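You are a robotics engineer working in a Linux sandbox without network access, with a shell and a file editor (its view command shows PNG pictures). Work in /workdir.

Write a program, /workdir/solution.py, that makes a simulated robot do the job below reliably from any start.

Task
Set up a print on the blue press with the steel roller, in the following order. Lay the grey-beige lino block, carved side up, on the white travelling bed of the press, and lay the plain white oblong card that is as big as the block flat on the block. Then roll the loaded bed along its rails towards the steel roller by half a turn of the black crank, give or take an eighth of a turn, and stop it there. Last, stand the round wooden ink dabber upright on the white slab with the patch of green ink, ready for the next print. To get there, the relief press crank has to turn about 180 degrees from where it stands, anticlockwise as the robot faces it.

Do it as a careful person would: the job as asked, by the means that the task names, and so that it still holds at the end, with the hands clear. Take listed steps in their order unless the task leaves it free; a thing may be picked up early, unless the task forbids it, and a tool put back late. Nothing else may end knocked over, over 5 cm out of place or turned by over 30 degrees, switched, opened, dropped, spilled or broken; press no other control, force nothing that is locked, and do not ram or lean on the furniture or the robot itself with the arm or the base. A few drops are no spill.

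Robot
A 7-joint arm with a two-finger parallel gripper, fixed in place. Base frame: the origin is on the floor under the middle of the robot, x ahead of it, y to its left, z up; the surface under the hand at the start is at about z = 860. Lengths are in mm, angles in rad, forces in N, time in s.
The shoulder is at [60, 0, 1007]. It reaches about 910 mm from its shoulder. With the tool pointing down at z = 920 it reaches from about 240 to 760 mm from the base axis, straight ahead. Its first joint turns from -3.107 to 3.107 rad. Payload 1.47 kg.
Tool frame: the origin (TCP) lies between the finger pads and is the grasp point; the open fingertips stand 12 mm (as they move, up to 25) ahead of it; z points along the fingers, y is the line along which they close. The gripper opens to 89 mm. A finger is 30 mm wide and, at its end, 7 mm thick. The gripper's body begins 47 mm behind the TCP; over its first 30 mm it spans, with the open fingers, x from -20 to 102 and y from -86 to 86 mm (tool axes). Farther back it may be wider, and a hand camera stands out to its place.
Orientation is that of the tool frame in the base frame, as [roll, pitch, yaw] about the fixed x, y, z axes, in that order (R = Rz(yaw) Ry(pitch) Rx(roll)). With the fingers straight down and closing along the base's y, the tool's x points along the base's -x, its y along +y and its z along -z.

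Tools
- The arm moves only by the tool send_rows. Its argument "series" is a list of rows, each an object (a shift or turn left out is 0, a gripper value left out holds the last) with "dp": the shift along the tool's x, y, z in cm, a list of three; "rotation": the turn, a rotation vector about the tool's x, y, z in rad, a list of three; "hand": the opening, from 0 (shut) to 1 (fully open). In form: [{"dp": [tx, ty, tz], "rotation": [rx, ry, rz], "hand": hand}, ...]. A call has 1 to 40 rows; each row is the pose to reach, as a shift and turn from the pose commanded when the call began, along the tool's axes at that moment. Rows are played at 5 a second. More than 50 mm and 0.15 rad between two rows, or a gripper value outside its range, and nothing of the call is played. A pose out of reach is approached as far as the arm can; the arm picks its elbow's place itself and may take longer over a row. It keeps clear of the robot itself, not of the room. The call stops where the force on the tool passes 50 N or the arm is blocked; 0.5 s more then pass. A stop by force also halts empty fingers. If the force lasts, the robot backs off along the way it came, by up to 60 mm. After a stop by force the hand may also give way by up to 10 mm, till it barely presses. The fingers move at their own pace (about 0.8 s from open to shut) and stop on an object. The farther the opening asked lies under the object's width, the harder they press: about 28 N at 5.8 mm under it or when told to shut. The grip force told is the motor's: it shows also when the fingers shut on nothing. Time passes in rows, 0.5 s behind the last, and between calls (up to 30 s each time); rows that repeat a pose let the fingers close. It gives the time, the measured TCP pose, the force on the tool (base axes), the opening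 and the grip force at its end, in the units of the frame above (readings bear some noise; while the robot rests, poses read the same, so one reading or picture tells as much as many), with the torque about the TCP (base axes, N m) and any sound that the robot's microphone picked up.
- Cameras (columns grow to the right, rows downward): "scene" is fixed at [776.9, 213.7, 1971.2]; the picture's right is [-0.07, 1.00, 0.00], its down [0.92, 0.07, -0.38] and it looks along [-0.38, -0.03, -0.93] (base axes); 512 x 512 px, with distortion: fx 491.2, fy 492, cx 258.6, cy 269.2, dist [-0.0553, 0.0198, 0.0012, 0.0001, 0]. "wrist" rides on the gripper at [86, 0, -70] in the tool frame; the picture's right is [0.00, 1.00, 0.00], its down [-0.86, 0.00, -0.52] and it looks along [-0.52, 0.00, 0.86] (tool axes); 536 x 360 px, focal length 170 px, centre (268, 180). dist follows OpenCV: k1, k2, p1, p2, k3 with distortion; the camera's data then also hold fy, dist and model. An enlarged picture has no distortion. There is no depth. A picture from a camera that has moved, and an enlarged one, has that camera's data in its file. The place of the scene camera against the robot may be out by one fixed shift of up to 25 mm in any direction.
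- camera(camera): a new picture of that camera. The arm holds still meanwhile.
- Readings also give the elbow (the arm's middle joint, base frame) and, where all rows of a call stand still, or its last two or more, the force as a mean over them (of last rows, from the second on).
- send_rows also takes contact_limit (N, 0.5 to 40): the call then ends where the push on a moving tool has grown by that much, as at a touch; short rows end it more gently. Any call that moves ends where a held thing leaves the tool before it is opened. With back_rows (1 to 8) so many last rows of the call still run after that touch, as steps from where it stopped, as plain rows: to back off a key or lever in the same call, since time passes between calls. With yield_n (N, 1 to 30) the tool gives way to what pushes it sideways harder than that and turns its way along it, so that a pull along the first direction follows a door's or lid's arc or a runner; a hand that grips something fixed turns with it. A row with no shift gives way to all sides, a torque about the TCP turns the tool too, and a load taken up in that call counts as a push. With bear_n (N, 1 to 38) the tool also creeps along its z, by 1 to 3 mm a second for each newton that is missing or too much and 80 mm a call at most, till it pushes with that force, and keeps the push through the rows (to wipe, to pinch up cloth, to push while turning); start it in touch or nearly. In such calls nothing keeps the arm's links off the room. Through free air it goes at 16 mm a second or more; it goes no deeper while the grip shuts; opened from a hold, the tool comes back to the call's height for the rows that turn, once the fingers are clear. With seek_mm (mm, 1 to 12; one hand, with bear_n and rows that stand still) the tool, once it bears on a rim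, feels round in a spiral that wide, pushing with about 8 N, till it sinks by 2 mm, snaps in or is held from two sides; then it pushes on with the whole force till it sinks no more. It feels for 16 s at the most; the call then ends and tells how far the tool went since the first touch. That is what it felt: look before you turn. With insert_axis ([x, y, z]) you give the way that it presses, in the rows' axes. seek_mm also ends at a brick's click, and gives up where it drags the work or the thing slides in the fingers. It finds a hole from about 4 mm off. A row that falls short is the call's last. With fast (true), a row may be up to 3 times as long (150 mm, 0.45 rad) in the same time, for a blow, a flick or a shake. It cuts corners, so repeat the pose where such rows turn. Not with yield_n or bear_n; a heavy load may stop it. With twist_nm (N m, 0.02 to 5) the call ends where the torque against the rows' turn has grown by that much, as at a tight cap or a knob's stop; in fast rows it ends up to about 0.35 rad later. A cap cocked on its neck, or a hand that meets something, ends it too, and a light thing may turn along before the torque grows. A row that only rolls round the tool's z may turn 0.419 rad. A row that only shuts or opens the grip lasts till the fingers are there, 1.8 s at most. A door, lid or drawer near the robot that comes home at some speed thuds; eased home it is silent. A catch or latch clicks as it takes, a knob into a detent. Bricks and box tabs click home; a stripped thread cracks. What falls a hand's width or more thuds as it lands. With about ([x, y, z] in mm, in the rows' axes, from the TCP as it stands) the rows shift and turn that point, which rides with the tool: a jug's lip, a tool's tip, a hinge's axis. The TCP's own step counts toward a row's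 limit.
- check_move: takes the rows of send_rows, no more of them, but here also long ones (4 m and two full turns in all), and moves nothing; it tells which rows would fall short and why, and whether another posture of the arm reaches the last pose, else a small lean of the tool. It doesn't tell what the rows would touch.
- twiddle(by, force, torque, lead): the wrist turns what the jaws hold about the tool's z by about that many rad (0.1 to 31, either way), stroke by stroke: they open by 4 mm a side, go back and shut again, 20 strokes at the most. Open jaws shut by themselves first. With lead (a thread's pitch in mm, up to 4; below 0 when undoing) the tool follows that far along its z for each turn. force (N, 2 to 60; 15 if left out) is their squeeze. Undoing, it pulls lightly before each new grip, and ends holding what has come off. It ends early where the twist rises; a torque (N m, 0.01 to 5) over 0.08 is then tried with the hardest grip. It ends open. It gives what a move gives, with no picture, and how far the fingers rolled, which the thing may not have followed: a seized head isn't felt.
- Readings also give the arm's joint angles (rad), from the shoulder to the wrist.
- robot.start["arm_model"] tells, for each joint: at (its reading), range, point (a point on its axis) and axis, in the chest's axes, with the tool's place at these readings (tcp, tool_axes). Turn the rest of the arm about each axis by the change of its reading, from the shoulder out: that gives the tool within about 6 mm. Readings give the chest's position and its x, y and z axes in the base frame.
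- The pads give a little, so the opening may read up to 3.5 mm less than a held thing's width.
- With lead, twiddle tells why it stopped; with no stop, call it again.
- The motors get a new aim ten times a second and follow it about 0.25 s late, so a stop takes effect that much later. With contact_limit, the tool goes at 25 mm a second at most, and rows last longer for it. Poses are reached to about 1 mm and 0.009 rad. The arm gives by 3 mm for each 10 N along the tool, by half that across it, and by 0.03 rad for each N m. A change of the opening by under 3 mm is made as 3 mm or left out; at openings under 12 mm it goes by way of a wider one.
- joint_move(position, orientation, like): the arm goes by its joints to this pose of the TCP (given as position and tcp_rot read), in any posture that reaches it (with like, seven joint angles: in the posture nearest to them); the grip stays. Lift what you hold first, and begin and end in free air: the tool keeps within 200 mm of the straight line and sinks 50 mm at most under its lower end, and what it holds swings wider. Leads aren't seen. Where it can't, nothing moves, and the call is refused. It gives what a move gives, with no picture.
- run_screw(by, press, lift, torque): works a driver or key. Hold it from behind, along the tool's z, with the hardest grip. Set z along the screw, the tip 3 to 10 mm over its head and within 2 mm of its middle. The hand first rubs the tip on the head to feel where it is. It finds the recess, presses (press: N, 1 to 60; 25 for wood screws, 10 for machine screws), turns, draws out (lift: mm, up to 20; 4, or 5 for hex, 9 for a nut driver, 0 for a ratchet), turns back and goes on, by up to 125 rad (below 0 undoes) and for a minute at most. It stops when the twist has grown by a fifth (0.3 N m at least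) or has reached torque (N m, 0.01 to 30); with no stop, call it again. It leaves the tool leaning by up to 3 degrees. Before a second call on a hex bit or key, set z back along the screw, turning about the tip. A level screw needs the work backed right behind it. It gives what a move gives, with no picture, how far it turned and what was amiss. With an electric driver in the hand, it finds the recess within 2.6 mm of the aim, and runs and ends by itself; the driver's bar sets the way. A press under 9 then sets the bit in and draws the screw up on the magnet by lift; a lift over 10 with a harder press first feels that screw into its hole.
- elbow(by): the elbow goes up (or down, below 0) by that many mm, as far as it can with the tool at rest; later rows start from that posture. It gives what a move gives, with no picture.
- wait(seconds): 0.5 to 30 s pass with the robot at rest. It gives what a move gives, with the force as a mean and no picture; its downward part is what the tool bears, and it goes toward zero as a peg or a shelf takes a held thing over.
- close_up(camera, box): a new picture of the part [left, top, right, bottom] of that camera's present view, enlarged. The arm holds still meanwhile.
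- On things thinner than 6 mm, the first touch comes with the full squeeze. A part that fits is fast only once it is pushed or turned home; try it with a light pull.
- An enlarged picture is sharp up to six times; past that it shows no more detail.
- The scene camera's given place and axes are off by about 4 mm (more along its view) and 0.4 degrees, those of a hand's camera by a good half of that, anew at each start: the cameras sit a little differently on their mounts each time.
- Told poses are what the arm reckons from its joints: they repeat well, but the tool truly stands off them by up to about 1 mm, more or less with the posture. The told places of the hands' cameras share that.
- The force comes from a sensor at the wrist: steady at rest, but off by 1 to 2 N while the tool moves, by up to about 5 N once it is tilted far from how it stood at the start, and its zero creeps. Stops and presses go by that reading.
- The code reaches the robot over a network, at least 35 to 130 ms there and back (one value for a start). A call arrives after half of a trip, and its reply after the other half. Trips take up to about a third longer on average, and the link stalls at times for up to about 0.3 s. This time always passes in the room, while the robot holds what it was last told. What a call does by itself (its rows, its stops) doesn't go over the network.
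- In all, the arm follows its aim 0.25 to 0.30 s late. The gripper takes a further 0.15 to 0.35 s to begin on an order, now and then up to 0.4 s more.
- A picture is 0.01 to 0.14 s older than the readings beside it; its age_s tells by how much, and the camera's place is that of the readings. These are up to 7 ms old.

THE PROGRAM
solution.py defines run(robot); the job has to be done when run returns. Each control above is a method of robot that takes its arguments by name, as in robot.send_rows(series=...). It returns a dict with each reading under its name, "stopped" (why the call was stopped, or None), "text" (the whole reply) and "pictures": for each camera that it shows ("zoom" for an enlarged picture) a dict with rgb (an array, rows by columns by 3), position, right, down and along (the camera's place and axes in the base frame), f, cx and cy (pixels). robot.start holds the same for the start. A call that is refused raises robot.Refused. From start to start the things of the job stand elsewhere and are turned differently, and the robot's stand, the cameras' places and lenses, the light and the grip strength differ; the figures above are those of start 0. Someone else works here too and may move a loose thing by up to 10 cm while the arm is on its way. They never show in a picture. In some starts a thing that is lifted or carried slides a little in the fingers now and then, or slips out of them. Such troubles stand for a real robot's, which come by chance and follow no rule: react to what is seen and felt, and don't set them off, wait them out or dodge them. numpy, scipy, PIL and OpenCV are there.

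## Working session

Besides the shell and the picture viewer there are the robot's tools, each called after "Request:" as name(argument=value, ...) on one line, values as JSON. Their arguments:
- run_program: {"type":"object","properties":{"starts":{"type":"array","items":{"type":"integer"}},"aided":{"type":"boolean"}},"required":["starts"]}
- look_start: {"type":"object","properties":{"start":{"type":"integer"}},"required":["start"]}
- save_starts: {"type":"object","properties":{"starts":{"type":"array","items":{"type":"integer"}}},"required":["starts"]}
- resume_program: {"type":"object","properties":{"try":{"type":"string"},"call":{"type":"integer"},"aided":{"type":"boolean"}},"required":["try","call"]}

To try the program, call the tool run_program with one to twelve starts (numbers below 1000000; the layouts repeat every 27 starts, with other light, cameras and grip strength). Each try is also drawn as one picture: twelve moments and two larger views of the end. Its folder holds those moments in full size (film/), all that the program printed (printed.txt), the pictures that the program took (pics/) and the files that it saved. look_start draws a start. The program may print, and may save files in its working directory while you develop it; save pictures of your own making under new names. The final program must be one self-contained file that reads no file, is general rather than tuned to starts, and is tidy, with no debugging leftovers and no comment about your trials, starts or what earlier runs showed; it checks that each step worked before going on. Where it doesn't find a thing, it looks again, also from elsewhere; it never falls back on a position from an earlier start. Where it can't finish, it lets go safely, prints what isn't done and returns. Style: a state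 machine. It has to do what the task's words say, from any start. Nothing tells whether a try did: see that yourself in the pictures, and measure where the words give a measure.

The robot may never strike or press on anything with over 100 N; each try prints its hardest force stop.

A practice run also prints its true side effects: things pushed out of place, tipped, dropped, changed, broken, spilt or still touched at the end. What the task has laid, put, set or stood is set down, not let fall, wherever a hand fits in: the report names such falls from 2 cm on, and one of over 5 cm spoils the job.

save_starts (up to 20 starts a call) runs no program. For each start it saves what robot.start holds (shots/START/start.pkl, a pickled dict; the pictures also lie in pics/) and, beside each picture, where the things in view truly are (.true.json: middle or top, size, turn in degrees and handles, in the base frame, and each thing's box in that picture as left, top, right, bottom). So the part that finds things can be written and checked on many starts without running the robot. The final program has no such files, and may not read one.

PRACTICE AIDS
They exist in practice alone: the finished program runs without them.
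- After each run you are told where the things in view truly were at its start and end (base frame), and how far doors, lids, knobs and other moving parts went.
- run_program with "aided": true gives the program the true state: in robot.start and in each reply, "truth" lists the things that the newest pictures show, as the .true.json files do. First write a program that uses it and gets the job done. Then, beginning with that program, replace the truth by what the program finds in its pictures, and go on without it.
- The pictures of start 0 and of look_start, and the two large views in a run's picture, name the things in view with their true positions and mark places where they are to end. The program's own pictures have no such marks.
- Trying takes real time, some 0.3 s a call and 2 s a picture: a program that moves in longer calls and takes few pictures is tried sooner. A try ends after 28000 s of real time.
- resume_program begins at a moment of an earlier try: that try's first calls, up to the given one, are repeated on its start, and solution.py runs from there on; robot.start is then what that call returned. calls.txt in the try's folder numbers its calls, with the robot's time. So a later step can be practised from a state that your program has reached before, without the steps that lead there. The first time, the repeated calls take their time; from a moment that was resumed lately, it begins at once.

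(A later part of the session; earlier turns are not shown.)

```bash
cd /workdir; cat src/d_vision.py
```

```text
# ---------------------------------------------------------------- seeing
# Colours are (lightness, warmth, pinkness) on a log scale, and are judged against the surface round a thing.

COLOUR_AXES = np.array([[1 / 3, 1, 1], [1 / 3, 0, -2], [1 / 3, -1, 1]], np.float32)

# Where a thing is seen; how well its colours and its outline show there, and how much of it is in sight (0 to 1).
Sighting = namedtuple("Sighting", "pose match support seen")


class View:
    """A picture placed in the arm's working frame; what the hand hides in a wrist picture is left out."""

    def __init__(self, picture, arm, from_wrist=True):
        self.eye = arm.axes.T @ (picture["position"] - arm.origin)
        self.frame = arm.axes.T @ np.column_stack([picture[axis] for axis in ("right", "down", "along")])
        self.focal = np.array([picture["f"], picture.get("fy", picture["f"])])
        self.centre = np.array([picture["cx"], picture["cy"]])
        self.distortion = picture.get("dist", (0.0,) * 5)
        blur = max(0.4, picture["f"] / 600) if from_wrist else 0.6
        self.image = np.log(cv2.GaussianBlur(picture["rgb"].astype(np.float32), (0, 0), blur) + 8) @ COLOUR_AXES
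        self.tool = arm.here.R
        if from_wrist:
            self.correct(arm.camera_error)
            self.hide_hand(arm.here._replace(gap=arm.reply["finger_gap"]))

    def correct(self, error):
        """Allows for a shift and a turn of the camera, given in the tool's frame."""
        self.eye = self.eye + self.tool @ error[:3]
        self.frame = Rotation.from_rotvec(self.tool @ error[3:]).as_matrix() @ self.frame

    def hide_hand(self, hand):
        p, R, gap = hand
        tip, swing = tip_length(gap), knuckle_angle(gap) + rad(27)
        knuckle_y, knuckle_z = 23 + 55 * np.sin(swing), 55 * np.cos(swing) - 97
        heel = [(gap / 2 - 1, tip - 52), (gap / 2 + 16, tip - 42)]
        finger = [(gap / 2 - 1, tip + 1), (gap / 2 + 7, tip + 1), (gap / 2 + 13, tip - 10)]
        knuckle = [(knuckle_y + 4, knuckle_z + 4), (knuckle_y + 8, knuckle_z - 10), (knuckle_y - 35, knuckle_z - 15)]
        hulls = [[(x, side * y, z) for x in (-15, 15) for y, z in heel + part]
                 for part in (finger, knuckle) for side in (-1, 1)]
        hulls.append([(x, y, z) for x, z in ((26, -48), (40, -80)) for y in (-70, 70)])
        hidden = np.zeros(self.image.shape[:2], np.uint8)
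        for hull in hulls:
            pixels = self.pixels(placed(np.array(hull), p, R))
            if np.isfinite(pixels).all():
                cv2.fillConvexPoly(hidden, cv2.convexHull(pixels.astype(np.int32)), 1)
        self.image[hidden > 0] = np.nan

    def pixels(self, points):
        x, y, depth = np.moveaxis((points - self.eye) @ self.frame, -1, 0)
        x, y = (np.clip(value / np.maximum(depth, 1.0), -9, 9) for value in (x, y))
        k1, k2, p1, p2, k3 = self.distortion
        r2 = np.minimum(x * x + y * y, 1.0)
        radial = 1 + r2 * (k1 + r2 * (k2 + r2 * k3))
        bent = np.stack([x * radial + 2 * p1 * x * y + p2 * (r2 + 2 * x * x),
                         y * radial + 2 * p2 * x * y + p1 * (r2 + 2 * y * y)], -1)
        return np.where(depth[..., None] > 1, bent * self.focal + self.centre, np.nan)

    def colours(self, points):
        """The colours at which points [..., n, 3] are seen; NaN out of sight."""
        pixels = np.nan_to_num(self.pixels(points), nan=-9).astype(np.float32)
        found = cv2.remap(self.image, pixels.reshape(-1, *pixels.shape[-2:]), None, cv2.INTER_LINEAR,
                          borderValue=(np.nan,) * 3)
        return found.reshape(points.shape)

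    def surface(self, zone, z):
        """The commonest colour in a zone (x from, x to, y from, y to) at that height; NaN out of sight."""
        colours = self.colours(grid(zone, 5.0, z)).reshape(-1, 3)
        colours = colours[np.isfinite(colours[:, 0])]
        return np.median(colours, 0) if len(colours) > 50 else np.full(3, np.nan)


def grid(zone, step, z):
    """Points [y, x] that cover a zone."""
    x, y = np.meshgrid(np.arange(zone[0], zone[1], step), np.arange(zone[2], zone[3], step))
    return np.stack([x, y, np.full(x.shape, z)], -1)


def around(place, reach):
    return place[0] - reach, place[0] + reach, place[1] - reach, place[1] + reach


def all_of(*margins):
    """Evidence from -1 to 1 that all the margins are positive; 0 where nothing is seen."""
    return np.nan_to_num(np.tanh(np.min(margins, 0))).astype(np.float32)


def woodiness(colour):
    """Warmth, allowing for the way in which wood pales in bright light."""
    return colour[..., 1] + 0.35 * np.maximum(colour[..., 0], -0.4)


def like_lino(colour):
    light, warmth, pink = np.moveaxis(colour, -1, 0)
    return all_of((-0.1 - woodiness(colour)) / 0.04, (0.22 - light) / 0.08, (light + 0.9) / 0.2,
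                  (warmth + 0.36) / 0.05, (0.05 - np.abs(pink + 0.01)) / 0.02 + 0.5)


def like_lino_on_white(colour):
    return all_of((colour[..., 1] - 0.1) / 0.04, (-0.2 - colour[..., 0]) / 0.1, (colour[..., 0] + 1.3) / 0.2)


def like_paper(colour):
    return all_of((-0.26 - colour[..., 1]) / 0.06, (colour[..., 0] - 0.02) / 0.1, (colour[..., 2] + 0.07) / 0.03)


def like_bench(colour):
    return all_of((woodiness(colour) + 0.13) / 0.04, (0.05 - colour[..., 2]) / 0.02, (colour[..., 0] + 1.2) / 0.2)


def like_dark_wood(colour):
    light, warmth, pink = np.moveaxis(np.nan_to_num(colour), -1, 0)
    return np.clip([(-0.3 - light) / 0.6, (warmth + 0.2) / 0.15, 0.4 + pink / 0.17], 0, 1).prod(0)


def like_black(colour):
    return all_of((-0.55 - colour[..., 0]) / 0.3, (colour[..., 1] + 0.75) / 0.1)


def best_matches(layers, zone, step, reach, yaws, count):
    """The best poses in the zone, well apart, each with its score.

    A layer is (evidence on the zone's grid widened by `reach`, function that weighs points in the thing's frame)."""
    span = np.arange(-round(reach / step), round(reach / step) + 1) * step
    points = np.stack([*np.meshgrid(span, span), np.zeros((len(span),) * 2)], -1)
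    scores = np.array([sum(cv2.matchTemplate(np.float32(evidence), np.float32(weigh(points @ yawed(yaw))), cv2.TM_CCORR)
                           for evidence, weigh in layers) for yaw in yaws])
    best, found = scores.max(0), []
    for _ in range(count):
        row, column = np.unravel_index(best.argmax(), best.shape)
        pose = np.array([zone[0] + column * step, zone[2] + row * step, yaws[scores[:, row, column].argmax()]])
        found.append((best[row, column], pose))
        cv2.circle(best, (int(column), int(row)), int(12 / step) + 4, -9, -1)
    return found


def widened(zone, step, reach, z):
    reach = round(reach / step) * step
    return grid(np.add(zone, (-reach, reach + step, -reach, reach + step)), step, z)


def balanced(inside, outside):
    return inside / inside.sum() / 2 - outside / outside.sum() / 2


def edge_offsets(view, middles, normals, lengths, reach, scale):
    """For each piece of edge: how far out along its normal the colour within gives way, and how clearly.

    `scale` is what counts as a clear change in each of the colour's three parts."""
    out = np.arange(-reach - 3, reach + 3.1, 0.5)
    along = np.cross(UP, normals)[:, None] * np.outer(lengths, np.linspace(-0.4, 0.4, 9))[..., None]
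    points = (middles[:, None] + along)[:, :, None] + normals[:, None, None] * out[:, None]
    colours = view.colours(points.reshape(len(middles), -1, 3)).reshape(points.shape).mean(1)
    seen = np.isfinite(colours).all((1, 2))
    offsets, strengths = np.zeros(len(middles)), np.full(len(middles), np.nan)
    if seen.any():
        ratio = np.exp((colours[seen] - np.median(colours[seen, :3], (0, 1))) @ np.linalg.inv(COLOUR_AXES))
        unlike = np.linalg.norm((ratio - 1) @ COLOUR_AXES / scale, axis=-1)
        rise = 4 * gaussian_filter1d(unlike, 2.0, order=1, mode="nearest")
        best = (rise[:, 6:-6] / (1 + unlike[:, :-12])).argmax(1) + 6
        near = np.abs(np.arange(len(out)) - best[:, None]) <= 4
        steep = near * np.maximum(rise - 0.6 * (rise * near).max(1, keepdims=True), 1e-6)
        pieces = np.arange(len(best))
        offsets[seen] = steep @ out / steep.sum(1)
        strengths[seen] = np.maximum(unlike[pieces, best + 3], unlike[pieces, best + 6]) - unlike[pieces, best - 6]
    return offsets, strengths


def pieces_of(corners, count):
    """Cuts level edges, from corner to corner with the thing on the left, into (middle, outward normal, length)."""
    pieces = []
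    for a, b in zip(np.array(corners[:-1], float), np.array(corners[1:], float)):
        length = np.linalg.norm(b - a)
        pieces += [(a + t * (b - a), np.cross(b - a, UP) / length, 0.9 * length / count)
                   for t in 0.04 + 0.92 * (np.arange(count) + 0.5) / count]
    return pieces


def measure_pieces(view, pieces, scale, pose, reach):
    """Of the pieces in sight, for a thing at `pose`: places, normals, offsets, strengths, and how the offsets
    grow with the thing's x, y, yaw (by 1/50 rad) and with the blur that swells it."""
    middles, normals, lengths = (np.array(column) for column in zip(*pieces))
    middles, normals = middles @ yawed(pose[2]).T, normals @ yawed(pose[2]).T
    rows = np.column_stack([normals[:, :2], np.cross(middles, normals)[:, 2] / 50, np.ones(len(pieces))])
    middles = middles + at_height(pose, 0)
    offsets, strengths = edge_offsets(view, middles, normals, lengths, reach, scale)
    return [column[np.isfinite(strengths)] for column in (middles, normals, offsets, strengths, rows)]


def best_change(rows, offsets, strengths, reach, stiffness):
    """The change of the unknowns that explains the offsets, bar stray ones, and which pieces bear it out."""
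    change = np.zeros(len(stiffness))
    for tolerance in reach / np.array([1, 1.5, 2, 2]):
        weights = np.clip(strengths - 0.4, 0, 1.5) / (1 + ((offsets - rows @ change) / tolerance) ** 2) ** 2
        change = np.linalg.solve(rows.T * weights @ rows + np.diag(stiffness), rows.T * weights @ offsets)
    return change, (strengths > 0.9) & (np.abs(offsets - rows @ change) < 2.2)


class Oblong:
    """A flat thing, known by its four edges and by its colour, which a round patch in the middle doesn't share."""

    def __init__(self, half, height, evidence, scale, patch=0.0):
        self.half, self.height, self.evidence, self.scale, self.patch = half, height, evidence, scale, patch

    def weigh(self, points):
        out, radius = (np.abs(points[..., :2]) - self.half).max(-1), np.linalg.norm(points, axis=-1)
        return balanced((out < 0) & (radius >= self.patch * 1.1), (out > 1) & (out < 11) | (radius < self.patch * 0.8))

    def fit(self, view, pose, level, reaches=(8.0, 4.0, 3.0)):
        """Moves the outline from `pose` on to the picture's edges: the new pose, its support, and how much is seen."""
        pieces = pieces_of(outline((0, 0, 0), self.half, level + self.height)[[0, 1, 2, 3, 0]], 4)
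        for reach in reaches:
            _, _, offsets, strengths, rows = measure_pieces(view, pieces, self.scale, pose, reach)
            change, shown = best_change(rows, offsets, strengths, reach, (0.03, 0.03, 0.03, 3))
            pose = pose + change[:3] / (1, 1, 50)
        return pose, shown.sum() / max(len(shown), 1), len(shown) / len(pieces)

    def sightings(self, view, zone, level, surface):
        """The likeliest places in the zone, for a thing that rests at `level` on a surface of that colour."""
        step, reach = 3.0, np.hypot(*self.half) + 12
        evidence = self.evidence(view.colours(widened(zone, step, reach, level + self.height)) - surface)
        for match, pose in best_matches([(evidence, self.weigh)], zone, step, reach, rad(np.arange(-90, 90, 5)), 4):
            pose, support, seen = self.fit(view, pose, level)
            yield Sighting(pose, match, support, seen)


class Dabber:
    """It is known by its dark round foot, part of which the handle hides."""

    FOOT_Z, REACH = 12.0, 36.0
    HANDLE = ((26, 11), (40, 9), (55, 11), (70, 13), (80, 14), (92, 9))         # height, radius

    def handle_mask(self, points, eye):
        """Which points of the foot's plane the handle hides; they and the eye are given from the foot's middle."""
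        hidden = np.zeros(points.shape[:-1], bool)
        for height, radius in self.HANDLE:
            spread = eye[2] / (eye[2] - height + self.FOOT_Z)
            hidden |= np.linalg.norm(points[..., :2] - eye[:2] * (1 - spread), axis=-1) < radius * spread + 1
        return hidden

    def weigh(self, points, eye=None):
        out = np.linalg.norm(points, axis=-1) - DABBER_RADIUS
        shown = True if eye is None else ~self.handle_mask(points, eye)
        return balanced((out < -0.5) & (out > -12) & shown, (out > 0.5) & (out < 8) & shown)

    def sightings(self, view, zone, level, surface):
        def best(zone, step, weigh, count):
            evidence = like_dark_wood(view.colours(widened(zone, step, self.REACH, level + self.FOOT_Z)) - surface)
            return best_matches([(evidence, weigh)], zone, step, self.REACH, [0.0], count)

        rim = DABBER_RADIUS * heading(np.arange(17) * np.pi / 8)
        for _, rough in best(zone, 3.0, self.weigh, 4):
            eye = view.eye - at_height(rough, level + self.FOOT_Z)
            match, pose = best(around(rough, 16), 1.0, lambda points: self.weigh(points, eye), 1)[0]
            middle = at_height(pose, level + self.FOOT_Z)
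            normals = rim[~self.handle_mask(1.15 * rim, view.eye - middle)] / DABBER_RADIUS
            inner, outer = (view.colours(middle + normals[None] * (DABBER_RADIUS + out))[0] for out in (-3, 3))
            step = (like_dark_wood(inner - surface) - like_dark_wood(outer - surface) > 0.3) | ((outer - inner)[:, 0] > 0.25)
            seen = np.isfinite(inner + outer)[:, 0]
            yield Sighting(pose, 2.5 * match, step[seen].sum() / max(seen.sum(), 1), seen.sum() / max(len(seen), 6))


LOOKS = {"slab": Oblong(SLAB_HALF, SLAB_THICKNESS, like_paper, (0.12, 0.08, 0.07), patch=45.0),
         "block": Oblong(SHEET_HALF - 1.5, THICKNESS["block"], like_lino, (0.25, 0.08, 0.07)),
         "card": Oblong(SHEET_HALF, THICKNESS["card"], like_paper, (0.12, 0.08, 0.07)),
         "dabber": Dabber()}
BLOCK_ON_BED = Oblong(SHEET_HALF - 1.5, THICKNESS["block"], like_lino_on_white, (0.15, 0.08, 0.1))
CARD_ON_BLOCK = Oblong(SHEET_HALF, THICKNESS["card"], None, (0.05, 0.08, 0.1))


def likeliest(sightings):
    """The best of the sightings that are good enough, or None."""
    good = [one for one in sightings if one.match > 0.35 and one.support > 0.6 and one.seen > 0.6
            and one.match + one.support > 1.2]
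    return max(good, key=lambda one: one.match + one.support * np.sqrt(one.seen), default=None)


def spot_stack(view, near, bed_x, white):
    """The poses of the card and of the block under it, near a pose on the bed; None if no card shows there."""
    def card_rim(points):
        out = (np.abs(points[..., :2]) - SHEET_HALF).max(-1)
        return balanced((out < 0) & (out > -6), (out > 0) & (out < 4))

    step, reach, level = 1.5, 85.0, BED_Z + THICKNESS["block"]
    zone, yaws = around(near, 48), near[2] + rad(np.arange(-30, 31, 2))
    colours = view.colours(widened(zone, step, reach, level)) - white
    paper = np.nan_to_num(np.clip(colours[..., 0] / 0.25, -1, 0.3) - np.clip(colours[..., 1] / 0.15, 0, 1))
    card, support, _ = CARD_ON_BLOCK.fit(view, best_matches([(paper, card_rim)], zone, step, reach, yaws, 1)[0][1],
                                         level, (4.0, 3.0))
    points = widened(zone, step, reach, level)
    out = (np.abs((points - at_height(card, level)) @ yawed(card[2]))[..., :2] - SHEET_HALF).max(-1)
    lino = like_lino_on_white(colours)
    if support < 0.55 or (lino[out < -3] > 0).mean() > 0.15:
        return None

    def block_top(points):
        return (np.abs(points[..., :2]) <= SHEET_HALF).all(-1)

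    on_bed = (np.abs(points[..., :2] - (bed_x, 0)) < BED_HALF - 4).all(-1)
    bare = np.where(out > 0, np.where(on_bed, lino, -0.2), 0.01)
    return card, best_matches([(bare, block_top)], zone, step, reach, card[2] + rad(np.arange(-30, 31)), 1)[0][1]


def carving_depth(view, pose, level):
    """How strongly the lightness varies over the middle of the block."""
    points = placed(grid((-42, 42, -26, 26), 1.0, THICKNESS["block"]), at_height(pose, level), yawed(pose[2]))
    light = view.colours(points)[..., 0]
    return np.nanstd(cv2.GaussianBlur(light, (0, 0), 1.5) - cv2.GaussianBlur(light, (0, 0), 8))


def spot_press(views, zone, step, yaws):
    """The press's rough pose in the zone, by its blue foot and its white bed, and how well it matches (to 1)."""
    def within(points, *parts):
        x, y = points[..., 0], points[..., 1]
        return np.any([(x > x0) & (x < x1) & (y > y0) & (y < y1) for x0, x1, y0, y1 in parts], 0)

    def foot(points):
        return balanced(within(points, (-288, 293, -116, -98), (70, 293, -116, 60)),
                        within(points, (-288, 335, -160, -120), (300, 335, -120, 60)))

    def bed(points):
        return balanced(within(points, (-280, -55, -88, 88)),
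                        within(points, (-310, 290, -120, -96), (-310, -288, -96, 88), (70, 290, -96, 88)))

    reach, blue, white = 375.0, 0.0, 0.0
    for view in views:
        low, high = (view.colours(widened(zone, step, reach, z)) for z in (BENCH_Z + 12, BED_Z))
        usual = np.nanmedian(view.image[..., 0])
        blue += all_of((-0.2 - low[..., 1]) / 0.15, (usual - 0.2 - low[..., 0]) / 0.2) / len(views)
        white += all_of((0.24 - np.abs(high[..., 1])) / 0.06, (high[..., 0] - usual + 0.1) / 0.15) / len(views)
    match, pose = best_matches([(blue / 2, foot), (white / 2, bed)], zone, step, reach, yaws, 1)[0]
    return pose, match


def fit_press(views, pose):
    """The press's exact pose and the error of the hand's camera, by the edges of the foot and of the bed in
    several views; and their support. The views are corrected on the way."""
    foot = [piece for corners, count in (([(-285, -114.5), (-60, -114.5)], 6), ([(60, -114.5), (285, -114.5)], 6),
                                         ([(290, -60), (290, 60)], 4))
            for piece in pieces_of([(x, y, BENCH_Z + 12.5) for x, y in corners], count)]
    bed = pieces_of(outline((BED_X, 0, 0), BED_HALF, BED_Z)[[0, 1, 2, 3, 0]], 6)
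    error, units = np.zeros(6), np.array([1, 1, 1, 400, 400, 400])
    stiffness = np.array([0.01, 0.01, 0.01, 2, 1, 1, 0.5, 3, 3, 3])
    for reach in (16.0, 8.0, 4.0, 3.0):
        found = []
        for view, (pieces, scale) in product(views, ((foot, (0.5, 0.5, 2.0)), (bed, (0.15, 0.2, 0.2)))):
            places, normals, offsets, strengths, rows = measure_pieces(view, pieces, scale, pose, reach)
            rays = places - view.eye
            slopes = (rays * normals).sum(1) / rays[:, 2]        # above 0 the side under the edge shows
            by_shift = np.outer(slopes, UP) - normals
            by_error = np.hstack([by_shift @ view.tool, np.cross(rays, by_shift) @ view.tool])
            found.append([part[slopes < 0.1] for part in
                          (np.hstack([rows, by_error / units]), offsets + by_error @ error, strengths)])
        change, shown = best_change(*map(np.concatenate, zip(*found)), reach, stiffness)
        for view in views:
            view.correct(change[4:] / units - error)
        pose, error = pose + change[:3] / (1, 1, 50), change[4:] / units
    return pose, error, shown.sum() / max(len(shown), 40)


def straight_edge(view, corners, count, scale):
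    """How far outward of the corners' line an edge is seen; None where it doesn't show."""
    middles, normals, lengths = (np.array(column) for column in zip(*pieces_of(corners, count)))
    offsets, strengths = edge_offsets(view, middles, normals, lengths, 7.0, scale)
    offsets = offsets[strengths > 0.9]
    agreeing = np.abs(offsets - offsets[:, None]) < 1.5
    if len(offsets) == 0 or agreeing.sum(1).max() < max(3, count / 4):
        return None
    return offsets[agreeing[agreeing.sum(1).argmax()]].mean()


def steepest_rise(profile, width):
    """Where the profile rises most, comparing `width` values on either side."""
    return np.convolve(profile, np.repeat([1, -1], width), "valid").argmax() + width


def spot_bench_edge(view, wood, xs, ys):
    """The y of the bench's front edge in that stretch, or None."""
    points = grid((*xs, *ys), 2.0, BENCH_Z)
    y = points[steepest_rise(like_bench(view.colours(points) - wood).mean(1), 6), 0, 1] - 1
    offset = straight_edge(view, [(x, y, BENCH_Z) for x in xs], int((xs[1] - xs[0]) / 25), (0.25, 0.08, 0.06))
    return None if offset is None else y - offset


def bed_colour(view, x):
    """The colour of the bed's long margins, between x and the roller."""
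    colours = view.colours(np.concatenate([grid((x, -55, y, y + 18), 3.0, BED_Z) for y in (-84, 66)])).reshape(-1, 3)
    return np.nanmedian(colours[np.argsort(-colours[:, 0])[:len(colours) // 2]], 0)


def spot_bed(view):
    """The x of the bed's middle, by its left end, or None."""
    points = grid((-340, -70, -70, 10), 2.0, BED_Z)
    colours = view.colours(points) - bed_colour(view, -150)
    white = all_of((colours[..., 0] + 0.35) / 0.1, (0.15 - np.abs(colours[..., 1])) / 0.05)
    x = points[0, steepest_rise(white.mean(0), 12), 0] - 1
    offset = straight_edge(view, [(x, y, BED_Z) for y in (10, -75)], 6, (0.15, 0.2, 0.2))
    return None if offset is None else x - offset + BED_HALF[0]


def spot_crank(view, wood, near):
    """The crank's angle: the given one, or one near it where its black handle shows clearly."""
    angles = near + rad(np.arange(-12.0, 13.0))
    y, out = (part.ravel() for part in np.meshgrid(np.arange(HANDLE_Y[0] - 14, -132, 3), np.arange(-22.0, 23, 2)))
    axis = handle_point(angles[:, None], y)
    across = np.cross(axis - view.eye, (0, 1, 0))
    points = axis + out[:, None] * across / np.linalg.norm(across, axis=-1, keepdims=True)
    beyond = np.maximum(np.abs(out) - HANDLE_RADIUS, HANDLE_Y[0] - y)
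    scores = gaussian_filter1d(like_black(view.colours(points) - wood) @ balanced(beyond < -1, beyond > 2), 2)
    return angles[scores.argmax()] if scores.max() > 0.55 else near
```

```bash
cd /workdir; head -c 29000 src/e_job.py
```

```text
# ---------------------------------------------------------------- the job

STEPS = ("the block is not laid on the bed", "the card is not laid on the block",
         "the crank is not turned by half a turn", "the dabber does not stand on the slab")
MOST_VISITS = {"slide_sheet": 12, "lay_sheet": 9, "square_sheet": 7, "turn_crank": 6, "move_dabber": 5, "recover": 8}
BLOCK_SHIFT = -5.0            # the block lies a little left of the bed's middle, to stay short of the roller
CARD_SHORT = 1.5              # the card is laid this much short, so that any error is on the near side
GRIP_HEIGHT = 72.0            # on the dabber, over its foot


class Job:
    """A state machine: each state is a method that gives the next one, and the last gives None."""

    def __init__(self, robot):
        self.robot, self.arm = robot, Arm(robot)
        self.step = 0                    # index into STEPS
        self.visits = Counter()
        self.places = {}                 # name: (x, y, yaw) as last seen
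        self.levels = {}                 # name: height of what the thing rests on
        self.doubts = {}                 # name: the pose at which it last seemed to have moved
        self.edges = []                  # measurements of the y of the bench's front
        self.crank = self.crank_start = self.bed_x = self.chart = self.pinch = None

    def run(self):
        state = self.find_press
        try:
            while state:
                self.visits[self.step, state.__name__] += 1
                if self.visits[self.step, state.__name__] > MOST_VISITS.get(state.__name__, np.inf):
                    raise GiveUp("too many tries")
                try:
                    state = state()
                except (Trouble, self.robot.Refused) as trouble:
                    print(f"{state.__name__}: {trouble}")
                    state = self.recover
        except GiveUp as reason:
            try:
                self.let_go()
            except (Trouble, self.robot.Refused) as trouble:
                print(f"The hand could not be drawn back: {trouble}")
            print(f"Not finished ({reason}): " + "; ".join(STEPS[self.step:]) + ".")

    # ---- what is known of the room

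    @property
    def edge(self):
        return float(np.median(self.edges)) if self.edges else -420.0

    @property
    def sheet(self):
        return ("block", "card")[self.step]

    def loose_boxes(self, without=None):
        shapes = {"block": [(SHEET_HALF, THICKNESS["block"])], "card": [(SHEET_HALF, THICKNESS["card"])],
                  "slab": [(SLAB_HALF, SLAB_THICKNESS)], "dabber": [((22, 22), 25.0), ((13, 13), DABBER_HEIGHT + 1)]}
        return [standing(pose, half, self.levels[name], height) for name, pose in self.places.items()
                if name != without for half, height in shapes[name]]

    def fixed_boxes(self):
        angles = np.arange(0, 2 * np.pi, 0.5) if self.crank is None else [self.crank]
        return furniture(self.edge) + [one for angle in angles for one in crank_boxes(angle)]

    def boxes(self, without=None):
        return [bench(self.edge)] + self.fixed_boxes() + self.loose_boxes(without)

    def approach(self, paths, costs, purpose, boxes=None):
        """Rises, and goes to the start of the best of the paths; gives its index."""
        self.rise()
        index = self.arm.approach(boxes or self.boxes(), paths, costs)
        if index is None:
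            raise Trouble(f"no way for the arm to {purpose}")
        return index

    def rise(self):
        """Takes the hand up to travelling height by the roomiest way."""
        here = self.arm.here
        if here.p[2] > TRAVEL_Z - 30 and here.p[1] < -180:
            return
        paths = [[here] * 4 + [self.arm.overhead(here)]]
        for back, front, up in product((0.0, 40.0), (0.0, 60.0, 130.0), (12.0, 70.0)):
            first = shifted(here, 12 * UP - back * here.R[:, 2])
            second = shifted(first, (0, -min(front, max(first.p[1] + 340, 0)), 0))
            paths.append([here, first, second, shifted(second, up * UP), self.arm.overhead(second)])
        p, R, gap = subdivide(paths, 15.0, 0.15)
        crowding = (np.maximum(25 - hand_room(self.boxes(), p, R, gap), 0) ** 2).sum(1)
        detour = np.linalg.norm(np.diff(p, axis=1), axis=2).sum(1)
        strain = self.arm.model.follow([], np.tile(self.arm.posture, (len(paths), 1)), p[:, 3:], R[:, 3:])
        self.arm.move(paths[np.argmin(crowding + detour + 100 * np.minimum(strain, 20))][1:], slack=30.0)

    # ---- the states that take stock

    def find_press(self):
        """Finds the press roughly, from afar, and makes its frame the working one."""
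        arm = self.arm
        for turn in (-0.7, -0.7, 0.0):
            views = [View(self.robot.camera(camera="scene")["pictures"]["scene"], arm, from_wrist=False), self.view()]
            pose, match = spot_press(views, around(arm.model.shoulder, 1000), 12.0, rad(np.arange(0, 360, 5)))
            if match > 0.4:
                arm.move_frame(pose)
                return self.measure_press
            posture = arm.posture + turn * np.eye(7)[0]
            _, _, tcp, tool = arm.model.chain(posture[None])
            arm.swing(Way(tcp[0], tool[0], arm.gap), posture)
        raise GiveUp("the press is nowhere to be seen")

    def measure_press(self):
        """Views the press from three sides, to set the working frame exactly and to true up the hand's camera."""
        views = [self.look(np.array([x, y, BED_Z]), turn, distance) for x, y, turn, distance in
                 ((0, -140, 0.0, 330.0), (-150, -60, 1.6, 290.0), (-180, -60, -1.6, 290.0))]
        pose, error, support = fit_press(views, spot_press(views, around((0, 0), 60), 3.0, rad(np.arange(-8, 9)))[0])
        if support < 0.65:
            raise Trouble("the press can't be made out")
        self.arm.move_frame(pose)
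        self.arm.camera_error += error
        self.locate_crank()
        self.crank_start = self.crank
        return self.survey_bench

    def survey_bench(self):
        """Finds the bench's edge and all that lies on the bench."""
        for x, turn in ((30, 0.0), (-100, 0.6), (150, -0.6)):
            view = self.look(np.array([x, -250.0, BENCH_Z]), turn, 400.0)
            edge = spot_bench_edge(view, self.wood(view), (BENCH_LEFT + 30, 400), (-480, -260))
            if edge is not None:
                break
        else:
            raise GiveUp("the bench's edge can't be made out")
        self.edges.append(edge)
        self.notice(view)
        for name in LOOKS:
            if (name not in self.places or name == "dabber") and not self.locate_on_bench(name):
                raise GiveUp(f"the {name} is nowhere to be seen")
        return self.find_sheet

    # ---- the states of a sheet

    def find_sheet(self):
        name = self.sheet
        self.locate_sheet(name)
        if self.levels[name] > BENCH_Z:
            return self.check_sheet
        over_edge = any(Pinch.is_possible(self.places[name], self.edge, side) for side in (1, -1))
        return self.lay_sheet if over_edge else self.slide_sheet

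    def push_paths(self, planner, push):
        """The hand's paths for a push, in every stance and with several ways in and out, and their costs."""
        side, bend, length = push
        track, paths, costs = push_track(self.places[planner.name], side, bend, length, 9), [], []
        for stance in STANCES:
            cost = planner.stance_cost(stance, track, side, bend)
            stroke = [Way(p, R, stance.gap) for p, R in zip(*stance.poses(planner.name, track, side, bend))]
            off = shifted(stroke[-1], 3 * UP - 5 * heading(track[-1, 2] + side * QUARTER))
            first, midway, last = (shifted(way, 12 * UP) for way in (stroke[0], stroke[5], off))
            from_above = [[way, way, shifted(way, 15 * UP - 35 * way.R[:, 2])] for way in (first, last)]
            from_front = [[way, way, shifted(way, (0, min(-310 - way.p[1], 0), 0))] for way in (first, last)]
            ways_in = (from_above[0], from_front[0], [first, midway, from_front[1][2]])
            for (k, way_in), (m, way_out) in product(enumerate(ways_in), enumerate((from_above[1], from_front[1]))):
                paths.append([*way_in[::-1], *stroke, off, *way_out])
                costs.append(cost + 0.1 * (k + m))
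        return paths, costs

    def slide_sheet(self):
        """Makes the first push of a plan that brings the sheet over the bench's edge."""
        name, arm = self.sheet, self.arm
        self.rise()
        self.chart = self.chart or EdgeChart(arm, [bench(self.edge)] + self.fixed_boxes(), self.edge,
                                             np.array([self.bed_x + BLOCK_SHIFT, 0.0, BED_Z]))
        planner = SlidePlanner(name, self.fixed_boxes(), self.loose_boxes(name), self.edge, self.chart)
        for push in planner.plan(self.places[name])[:25]:
            paths, costs = self.push_paths(planner, push)
            index = arm.approach(self.boxes(name), paths, costs)
            if index is not None:
                break
        else:
            raise Trouble(f"no push brings the {name} to the edge")
        way_in, stroke, way_out = paths[index][:3], paths[index][3:-4], paths[index][-4:]
        arm.move(way_in[1:])
        free_force = arm.reply["ft_force"][2]
        landed = arm.feel_down(stroke[0].p[2], 5.0, 3.0) and arm.here.p[2] < stroke[0].p[2] + 3.5
        if self.has_moved(name) or not landed:
            arm.move(way_in[::-1])
            return self.find_sheet
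        arm.scrape(stroke, free_force)
        self.places[name] = slid(self.places[name], *push)
        arm.move(way_out)
        return self.find_sheet

    def sheet_target(self):
        """Where the sheet belongs, and the height of what it lies on there."""
        if self.sheet == "block":
            return np.array([self.bed_x + BLOCK_SHIFT, 0.0, 0.0]), BED_Z
        x, y, yaw = self.places["block"]
        return np.array([x, y, wrap(yaw, np.pi)]), BED_Z + THICKNESS["block"]

    def lay_sheet(self):
        """Pinches the sheet at the bench's edge, carries it to the bed and lays it down."""
        name, arm = self.sheet, self.arm
        pose, (target, level), boxes = self.places[name], self.sheet_target(), self.boxes(name)
        end_course = target[2] + QUARTER
        end = at_height(target, level) - CARD_SHORT * (name == "card") * heading(end_course)
        transfers, costs = [], []
        for side, lane, rise, dip in product((1, -1), (-270.0, -215.0), (22.0, 118.0), (LAY_DIP, rad(65))):
            if Pinch.is_possible(pose, self.edge, side):
                transfers.append(Transfer(name, pose, self.edge, end, end_course, side, lane, BENCH_Z + rise, dip))
                costs.append(2 * shortfall(transfers[-1].sheet_room(boxes), 20.0, 6.0)
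                             + rise / 100 + 0.5 * (dip > LAY_DIP))
        self.rise()
        index = arm.approach(boxes, [transfer.path for transfer in transfers], costs)
        if index is None:
            if self.chart:
                self.chart.failures.append(pose)
            return self.slide_sheet
        pinch, down, lift, carry = (getattr(transfers[index], part) for part in ("pinch", "down", "lift", "carry"))
        arm.move(down[1:])
        if self.has_moved(name):
            arm.move(down[::-1])
            return self.find_sheet
        arm.move(lift, step=8.0)
        arm.grip(0.0)
        if not arm.holding:
            arm.move(lift[-3::-1], step=10.0)
            arm.move(down[::-1])
            return self.find_sheet
        self.pinch = pinch
        del self.places[name]
        arm.move(carry, step=25.0)
        self.put_sheet_down(end, end_course)
        self.places[name], self.levels[name] = target, level
        return self.find_sheet

    def put_sheet_down(self, middle, course):
        """Feels for the support with the sheet's far edge, then lowers the near edge and draws the fingers out."""
        arm, pinch = self.arm, self.pinch
        if not arm.holding:
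            raise Trouble("the sheet is no longer in the fingers")
        expected = pinch.held(middle, course, LAY_DIP).p[2]
        if not arm.feel_down(expected, 12.0, 1.5):
            raise Trouble("the sheet found no support")
        early = arm.here.p[2] - expected
        pinch.depth = np.clip(pinch.depth - early / np.sin(LAY_DIP), 3.0, 42.0)
        touch = pinch.held(middle, course, LAY_DIP)
        arm.move([shifted(arm.here, 4 * UP), shifted(touch, 4 * UP), shifted(touch, 0.5 * UP)], step=8.0)
        self.pinch = None
        arm.move(pinch.let_down(middle, course), step=6.0)

    def misfit(self):
        """For the side where the sheet stands farthest over its place: how far, the way to push, and where."""
        target, _ = self.sheet_target()
        corners = (outline(self.places[self.sheet], SHEET_HALF, 0.0)[:4] - at_height(target, 0))
        worst = []
        for side in range(4):
            course = target[2] + side * QUARTER
            over, left = -corners @ heading(course) - SHEET_HALF[side % 2], corners @ heading(course + QUARTER)
            a, b = np.argsort(-over)[:2]
            turn = (over[a] - over[b]) / (left[a] - left[b])
            room = SHEET_HALF[1 - side % 2] - 18
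            lever = np.clip(1500 * turn / max((over[a] + over[b]) / 2, 1.0), -room, room)
            spot = (at_height(target, BED_Z) - SHEET_HALF[side % 2] * heading(course)
                    + ((left[a] + left[b]) / 2 + lever) * heading(course + QUARTER))
            worst.append((over[a], course, spot))
        return max(worst, key=lambda entry: entry[0])

    def check_sheet(self):
        squared = self.visits[self.step, "square_sheet"]
        if self.misfit()[0] > {"block": 14.0, "card": 5.0}[self.sheet] + max(0, 2.5 * (squared - 2)):
            return self.square_sheet
        self.step += 1
        return self.find_sheet if self.step == 1 else self.find_crank

    def square_sheet(self):
        """Pushes the side that stands over back to where it belongs, with shut fingers."""
        arm, (over, course, spot) = self.arm, self.misfit()
        ahead = heading(course)
        hands = [(leaning(course + QUARTER, aside) @ leaning(course, CHAMFER * (k % 2) - overhang)
                  @ upright(course + k * QUARTER), 1.5 * abs(aside) + 2.5 * overhang + 0.3 * (k % 2 == 0))
                 for aside, overhang, k in product(rad([0, -18, 18, -32, 32]), rad([4, 12, 20, 28, 36]), range(4))]
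        paths = []
        for R, _ in hands:
            end = Way(spot + 1.5 * UP + pushing_offset(R, 0.0, ahead, 5.0) + 2.5 * ahead, R, 0.0)
            start = shifted(end, -(over + 2.5 + RUN_UP) * ahead)
            above = shifted(start, 40 * UP)
            paths.append([above, start, end, shifted(end, -6 * ahead), above])
        index = self.approach(paths, [cost for _, cost in hands], f"square the {self.sheet}", self.boxes(self.sheet))
        above, start, end, off, _ = paths[index]
        arm.move([shifted(start, 14 * UP)])
        touched = arm.feel_down(start.p[2] - 1.5, 4.0, 3.0)
        rise = (arm.here.p - start.p)[2]
        if touched and rise > 2.5:
            raise Trouble("the fingers came down on something")
        level = (1.5 + rise if touched else 0.0) * UP
        arm.move([shifted(way, level) for way in (start, end)], step=0.9)      # a brisk push tips the card up
        arm.move([shifted(off, level), above], step=10.0)
        return self.find_sheet

    # ---- the crank

    def find_crank(self):
        self.locate_crank()
        if abs(self.crank - self.crank_start - np.pi) > rad(15):
            return self.turn_crank
        self.step += 1
        return self.find_dabber

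    def turn_crank(self):
        """Takes the handle between the fingers and leads it round its circle."""
        arm, goal = self.arm, self.crank_start + np.pi
        circle = handle_point(np.linspace(self.crank, goal, 31), HANDLE_Y[0] + 20)
        hands = [(upright(-QUARTER, -rad(lean)), lean / 100) for lean in (20, 30, 40)]
        hands += [(upright(QUARTER, rad(lean)), lean / 100) for lean in (50, 60, 68)]
        paths = []
        for R, _ in hands:
            ways = [Way(point - 6 * R[:, 2], R, 2 * HANDLE_RADIUS) for point in circle]
            first, last = ways[0]._replace(gap=56.0), ways[-1]._replace(gap=44.0)
            before, after = shifted(first, -65 * R[:, 2]), shifted(last, -45 * R[:, 2] - (0, 35, 0))
            clear = shifted(after, (0, -30, 60))
            paths.append([before, first, *ways, last, after, clear])
        boxes = [bench(self.edge), box((-14, 14), (-126, -112), (CRANK_Z - 14, CRANK_Z + 14))]
        index = self.approach(paths, [cost for _, cost in hands], "turn the crank",
                              boxes + furniture(self.edge) + self.loose_boxes())
        _, first, *ways, last, after, clear = paths[index]
        arm.move([first], step=15.0)
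        arm.grip(2 * HANDLE_RADIUS - 4)
        for arc in (ways[1:11], ways[11:21], ways[21:]):
            in_hand = arm.reply["finger_gap"] > arm.gap + 1.2
            if not in_hand or arm.try_move([way._replace(gap=arm.gap) for way in arc], step=12.0, slack=20.0):
                break
        arm.grip(last.gap)
        arm.move([shifted(arm.here, after.p - last.p), shifted(arm.here, clear.p - last.p)], slack=25.0)
        return self.find_crank

    # ---- the dabber

    def find_dabber(self):
        self.locate_dabber()
        if self.levels["dabber"] > BENCH_Z and apart(self.places["dabber"], self.places["slab"]) < 20:
            self.step += 1
            return self.finish
        return self.move_dabber

    def dabber_track(self):
        """The places of the TCP as it carries the dabber: low over the bench, then up and over the slab."""
        source = at_height(self.places["dabber"], self.levels["dabber"] + GRIP_HEIGHT)
        goal = at_height(self.places["slab"], BENCH_Z + SLAB_THICKNESS + GRIP_HEIGHT)
        low, high = source[2] + 7, goal[2] + 26
        corner = source if apart(source, goal) < 170 else np.array([source[0], min(source[1], -225.0), 0.0])
        near = goal + (corner - goal) * min(125.0 / apart(corner, goal), 1.0)
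        return [source, *(at_height(point, low) for point in (source, corner, near)),
                at_height(near, high), at_height(goal, high), goal]

    def move_dabber(self):
        """Takes the dabber by its handle, carries it to the slab and stands it on the ink."""
        arm, track = self.arm, self.dabber_track()
        outward = np.arctan2(*(track[-1] - arm.model.shoulder)[1::-1])
        self.rise()
        for lean in rad([12, 28, 42, 55]):
            paths, costs = [], []
            for facing, start, turn in product((0, np.pi), rad(np.arange(-30, 181, 35)), (0, -0.5, 0.5)):
                first, last = (upright(course + facing, lean * np.cos(facing)) for course in (start, outward + turn))
                ways = [Way(p, R, gap) for p, R, gap in zip(track, [first] * 3 + [last] * 4, [60.0] + [0.0] * 5 + [60.0])]
                before, after = (shifted(way, -55 * way.R[:, 2] + 30 * UP) for way in (ways[0], ways[-1]))
                paths.append([before, *ways, after])
                costs.append(0.3 * abs(start - outward - turn) + 0.3 * abs(turn) + 0.1 * facing)
            index = arm.approach(self.boxes("dabber"), paths, costs)
            if index is not None:
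                break
        else:
            raise Trouble("no way for the arm to move the dabber")
        before, take, *carry, over, put, after = paths[index]
        if self.has_moved("dabber"):
            return self.find_dabber
        arm.move([take], step=15.0)
        arm.grip(0.0)
        if not arm.holding:
            arm.move([take, before])
            return self.find_dabber
        del self.places["dabber"]
        arm.move(carry, step=25.0)
        if self.has_moved("slab"):
            raise Trouble("the slab has been moved")
        arm.move([over], step=25.0)
        if not arm.holding or not arm.feel_down(put.p[2], 14.0, 3.0):
            raise Trouble("the dabber didn't come down on the slab")
        arm.move([shifted(arm.here, 0.8 * UP)])
        arm.grip(put.gap)
        self.places["dabber"], self.levels["dabber"] = self.places["slab"], BENCH_Z + SLAB_THICKNESS
        arm.move([shifted(arm.here, after.p - put.p)], step=20.0)
        return self.find_dabber

    # ---- mishaps and the end

    def let_go(self):
        """Sets down whatever is in the fingers and draws the hand back."""
        arm = self.arm
        if arm.holding:
            arm.feel_down(BENCH_Z + 10, 0.0, 2.0)
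        self.pinch = None
        arm.grip(max(arm.gap, 44.0))
        if arm.here.p[2] < TRAVEL_Z - 60:
            arm.try_move([shifted(arm.here, -35 * arm.here.R[:, 2] + 10 * UP)], step=10.0)
        self.rise()

    def recover(self):
        self.let_go()
        if self.crank_start is None:
            return self.find_press
        if not self.step:
            return self.survey_bench
        return (self.find_sheet, self.find_sheet, self.find_crank, self.find_dabber, self.finish)[self.step]

    def finish(self):
        self.rise()
        print("Done: the block and the card lie on the bed, the crank is turned and the dabber stands on the ink.")
        return None
```

```bash
cd /workdir; tail -c +29001 src/e_job.py; cat src/f_look.py; cat src/z_aided.py; cat tmp/z_drop.py
```

```text
    # ---- looking

    def look(self, point, turn=0.0, distance=290.0):
        """A view of the point from above; `turn` picks the way that the camera faces."""
        paths, costs = [], []
        for yaw, lean, extra in product(rad([0, -30, 30, -60, 60, -100, 100]), rad([13, 30, 48]), (0.0, 60.0)):
            R = upright(QUARTER + turn + yaw, lean)
            paths.append([Way(point - R @ ((distance + extra) * SIGHT + CAMERA), R, FULL_GAP)])
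            costs.append(1.5 * abs(yaw) + 1.5 * lean + extra / 200)
        self.approach(paths, costs, "look")
        return self.view()

    def view(self):
        return View(self.robot.camera(camera="wrist")["pictures"]["wrist"], self.arm)

    def close_view(self, view, point, reach):
        """An enlarged picture of what lies within `reach` of the point in the view just taken."""
        pixels = view.pixels(point + reach * heading(np.arange(8) * np.pi / 4))
        corners = np.clip([pixels.min(0), pixels.max(0)], 0, view.image.shape[1::-1])
        reply = self.robot.close_up(camera="wrist", box=corners.round().astype(int).ravel().tolist())
        return View(reply["pictures"]["zoom"], self.arm)

    def wood(self, view):
        return view.surface((BENCH_LEFT + 10, 430, -350, -125), BENCH_Z)

    def sight(self, view, name):
        """The best sighting of the thing on the bench, or None."""
        zone = (BENCH_LEFT + 12, 420, self.edge - 20, -40)
        sightings = LOOKS[name].sightings(view, zone, BENCH_Z, self.wood(view))
        taken = furniture(self.edge)
        if name != "slab" and "slab" in self.places:
            taken.append(standing(self.places["slab"], SLAB_HALF, BENCH_Z, SLAB_THICKNESS))
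        return likeliest(one for one in sightings if clearance(taken, at_height(one.pose, BENCH_Z)) > 0)

    def notice(self, view):
        """Notes the things that the view shows on the bench and that belong there still; gives their names."""
        names = set()
        for name in LOOKS:
            sighting = self.levels.get(name, BENCH_Z) == BENCH_Z and self.sight(view, name)
            if sighting and apart(sighting.pose, view.eye) < 1.3 * (view.eye[2] - BENCH_Z):
                self.places[name], self.levels[name] = sighting.pose, BENCH_Z
                names.add(name)
        return names

    def locate_on_bench(self, name):
        """Looks at the thing from close by, and searches the bench if it has gone. Tells whether it was found."""
        # From right above, the dabber's handle hides its foot; and being small, it must show twice at one place.
        aside, agreement = ((30, -70, 0), 12.0) if name == "dabber" else (0, 70.0)
        others = [(np.array([x, -260.0, BENCH_Z]), turn) for turn in (0.0, 0.9) for x in (30, -220, 260)]
        self.levels[name] = BENCH_Z
        for turn in (0.0, 0.5, -0.5) * 4:
            aimed = self.places.pop(name, None)
            if aimed is not None:
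                view = self.look(at_height(aimed, BENCH_Z) + aside, turn)
            elif others:
                view = self.look(*others.pop(0), distance=350.0)
            else:
                break
            if name in self.notice(view) and aimed is not None and apart(aimed, self.places[name]) < agreement:
                self.measure_edge(view, self.places[name][0])
                return True
        return False

    def measure_edge(self, view, x):
        """Measures the bench's edge once more near x, if the camera stood well over the bench."""
        xs = max(x - 200, BENCH_LEFT + 15), x + 200
        edge = spot_bench_edge(view, self.wood(view), xs, (self.edge - 25, self.edge + 25))
        if edge is not None and view.eye[1] > edge + 30:
            self.edges.append(edge)

    def locate_on_bed(self, name):
        """Looks for the block on the bed, or for the card on the block. Tells whether it is there."""
        middle = np.array([self.bed_x, 0.0, BED_Z])
        for turn in (0.0, 0.8):
            view = self.close_view(self.look(middle - (0, 25, 0), turn), middle, 135.0)
            white = bed_colour(view, self.bed_x - 112)
            if name == "card":
                stack = spot_stack(view, self.places["block"], self.bed_x, white)
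                if stack:
                    self.places["card"], self.places["block"] = stack
                    self.levels["card"] = BED_Z + THICKNESS["block"]
                    return True
            else:
                sighting = likeliest(BLOCK_ON_BED.sightings(view, around(middle, 105), BED_Z, white))
                if sighting:
                    self.places["block"], self.levels["block"] = sighting.pose, BED_Z
                    return True
        return False

    def locate_sheet(self, name):
        searches = [self.locate_on_bench, self.locate_on_bed]
        if self.levels.get(name, BENCH_Z) > BENCH_Z:
            searches.reverse()
        if not any(search(name) for search in searches):
            raise GiveUp(f"the {name} is nowhere to be seen")

    def has_moved(self, name):
        """A last glance from where the hand is: whether the thing seems to have left its place."""
        view, pose, level = self.view(), self.places[name], self.levels[name]
        if name == "dabber":
            found, _, support, seen = max(LOOKS[name].sightings(view, around(pose, 6), level, self.wood(view)),
                                          key=lambda one: one.match)
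        else:
            found, support, seen = LOOKS[name].fit(view, pose, level)
        doubted = self.doubts.get(name)
        if seen < 0.3 or (support > 0.5 and apart(found, pose) < 6) or (doubted is not None and apart(doubted, pose) < 4):
            return False
        self.doubts[name] = pose
        return True

    def locate_crank(self):
        """Notes where the bed and the crank that drives it stand."""
        for x, turn in ((-130, 0.0), (-170, 0.6), (-90, -0.6)):
            view = self.look(np.array([x, -120.0, BED_Z]), turn, 310.0)
            bed_x = spot_bed(view)
            if bed_x is not None:
                self.bed_x, self.crank = bed_x, spot_crank(view, self.wood(view), (bed_x - BED_X) / BED_TRAVEL)
                return
        raise GiveUp("the bed can't be made out")

    def locate_dabber(self):
        """Notes where the slab and the dabber stand."""
        if not self.locate_on_bench("slab"):
            raise GiveUp("the slab is nowhere to be seen")
        if self.visits[self.step, "move_dabber"]:
            slab, level = at_height(self.places["slab"], BENCH_Z + SLAB_THICKNESS), BENCH_Z + SLAB_THICKNESS
            view = self.look(slab + (-50, -60, 0))
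            sighting = likeliest(LOOKS["dabber"].sightings(view, around(slab, 65), level, self.wood(view)))
            if sighting:
                self.places["dabber"], self.levels["dabber"] = sighting.pose, level
                return
        if not self.locate_on_bench("dabber"):
            raise GiveUp("the dabber is not seen standing anywhere")


def run(robot):
    Job(robot).run()


np.set_printoptions(precision=1, suppress=True, linewidth=200)
NAMES={'block':'lino block','card':'printing card','slab':'ink slab','dabber':'ink dabber','bed':'relief press bed top'}
import pickle, time, sys, builtins
class Spy:
    def __init__(s,r): s.r=r; s.pics=[]; s.T={}; s.job=None
    def __getattr__(s,n):
        f=getattr(s.r,n)
        if n=='joint_move':
            def g(**k):
                try: return f(**k)
                except s.r.Refused as e: print('   refused',str(e)[:150]); raise
            return g
        if n not in('camera','close_up'): return f
        def g(**k):
            r=f(**k); T={t['name']:t for t in r.get('truth',[])}; s.T.update(T); a=s.job.arm
            fr=sys._getframe(1); calls=[]
            while fr and fr.f_code.co_name!='run': calls.append(fr.f_code.co_name); fr=fr.f_back
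            s.pics.append(dict(pic=list(r['pictures'].values())[0],truth=T,origin=a.origin,axes=a.axes,here=tuple(a.here),gap=a.reply['finger_gap'],step=s.job.step,calls=[c for c in calls if c!='g'],error=a.camera_error.copy(),places=dict(s.job.places),edge=s.job.edge))
            return r
        return g
def told(j,name):
    t=j.robot.T.get(NAMES[name]); p=j.places.get(name); a=j.arm
    s=f"{name} {'-' if p is None else np.r_[p[:2],np.degrees(wrap(p[2],np.pi))]} z{j.levels.get(name,0):.0f}"
    if t and p is not None:
        c=a.axes.T@(np.array(t['centre'])-a.origin); y=rad(t['yaw'])-np.arctan2(a.axes[1,0],a.axes[0,0])
        s+=f" err {np.r_[p[:2]-c[:2],np.degrees(wrap(p[2]-y,np.pi))*(name!='dabber')]} z{t['foot_top_z'][0]:.0f} t{t['tilt']}"
    return s
def frame_err(j):
    t=j.robot.T.get('relief press crank'); a=j.arm
    if not t: return ''
    v=a.axes.T@-np.array(t['axis']); return f"frame err {(a.axes.T@(np.array(t['pivot'])-a.origin))[:2]} {np.degrees(np.arctan2(-v[0],v[1])):.1f} true crank {t['now']}"
def trace(cls,name,fmt):
    f=getattr(cls,name)
    def g(self,*a,**k):
        r=f(self,*a,**k); s=fmt(self,a,k,r)
        if s: print(s)
        return r
    g.__name__=name; setattr(cls,name,g)
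trace(Arm,'try_move',lambda s,a,k,r: f"   move t={s.reply['time_s']:.0f} {s.here.p} err {s.here.p-a[0][-1].p} f {np.array(s.reply['ft_force'])} gap {s.reply['finger_gap']} {str(r)[:60]}" if r and 'changed' not in r or VERBOSE else '')
trace(Arm,'feel_down',lambda s,a,k,r: f"   feel {r} {s.here.p[2]-a[0]:.1f}")
trace(Arm,'swing',lambda s,a,k,r: f"   swing {r} q {s.posture} dq {s.posture-a[1]}" if not r or np.abs(s.posture-a[1]).max()>.35 else '')
trace(Arm,'grip',lambda s,a,k,r: f"   grip {a[0]:.0f} {s.reply['finger_gap']} {s.reply['finger_force']}")
trace(Arm,'approach',lambda s,a,k,r: f"   approach {r}/{len(a[1])} q {s.posture}" if len(a[1][0])>2 or r is None else '')
trace(Job,'locate_on_bench',lambda s,a,k,r: f"  bench {r} {told(s,a[0])} edge {s.edge:.1f}")
trace(Job,'locate_on_bed',lambda s,a,k,r: f"  bed {r} {told(s,a[0])} | {told(s,'block') if a[0]=='card' else ''}")
trace(Job,'has_moved',lambda s,a,k,r: f"  MOVED {told(s,a[0])}" if r else '')
trace(Job,'locate_dabber',lambda s,a,k,r: f"  {told(s,'dabber')}")
trace(Job,'locate_crank',lambda s,a,k,r: f"  crank {np.degrees(s.crank):.0f} bed {s.bed_x:.1f} {frame_err(s)}")
trace(Job,'measure_press',lambda s,a,k,r: f"  camera {s.arm.camera_error[:3]} shoulder {s.arm.model.shoulder}")
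trace(Job,'survey_bench',lambda s,a,k,r: f"  edge {s.edge:.1f} "+' | '.join(told(s,n) for n in LOOKS))
for n in 'find_sheet slide_sheet lay_sheet check_sheet square_sheet find_crank turn_crank find_dabber move_dabber recover'.split():
    trace(Job,n,lambda s,a,k,r: f"-> {r.__name__} (step {s.step}, t={s.arm.reply['time_s']:.0f})" if r.__name__!='find_sheet' else '')
VERBOSE=False
LOG=open('log.txt','w')
def print(*a):
    builtins.print(*a,file=LOG,flush=True)
    if not str(a[0]).startswith(('  ','->')): builtins.print(str(a[0])[:110])
def run(robot):
    spy=Spy(robot); j=spy.job=Job(spy)
    try: j.run()
    finally: builtins.print(dict((k[1][:6]+str(k[0]),v) for k,v in j.visits.items() if k[1] in MOST_VISITS and v>1)); pickle.dump(spy.pics,open('views.pkl','wb'))

DROPS=DROPSET
_try=Arm.try_move
def dropping(self,ways,**k):
    fr=sys._getframe(2); fn=fr.f_code.co_name
    if fn in('lay_sheet','move_dabber') and self.holding and k.get('step')==25.0 and len(ways)>1:
        j=fr.f_locals['self']
        if j.step in DROPS:
            DROPS.remove(j.step)
            rng=np.random.default_rng(int(abs(self.camera_error[0])*1e6)+j.step); u=rng.uniform(0.05,1)
            p,R,g=subdivide([[self.here,*ways]],25.,.12); n=max(2,int(u*p.shape[1]))
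            W=[Way(*w) for w in zip(p[0,1:n+2],R[0,1:n+2],g[0,1:n+2])]
            W=W[:-2]+[w._replace(gap=40. if j.step==3 else 14.) for w in W[-2:]]
            for i in range(0,len(W),38): self.reply=self.robot.send_rows(series=self.rows(W[i:i+38]+W[i:i+38][-1:]*3))
            self.reply=self.robot.send_rows(series=[{'hand':.4 if j.step==3 else .15}]*4); self.gap=self.reply['finger_gap']
            print(f'DROP step {j.step} u {u:.2f} at {self.here.p}')
            return 'the held thing left the tool'
    return _try(self,ways,**k)
Arm.try_move=dropping
```

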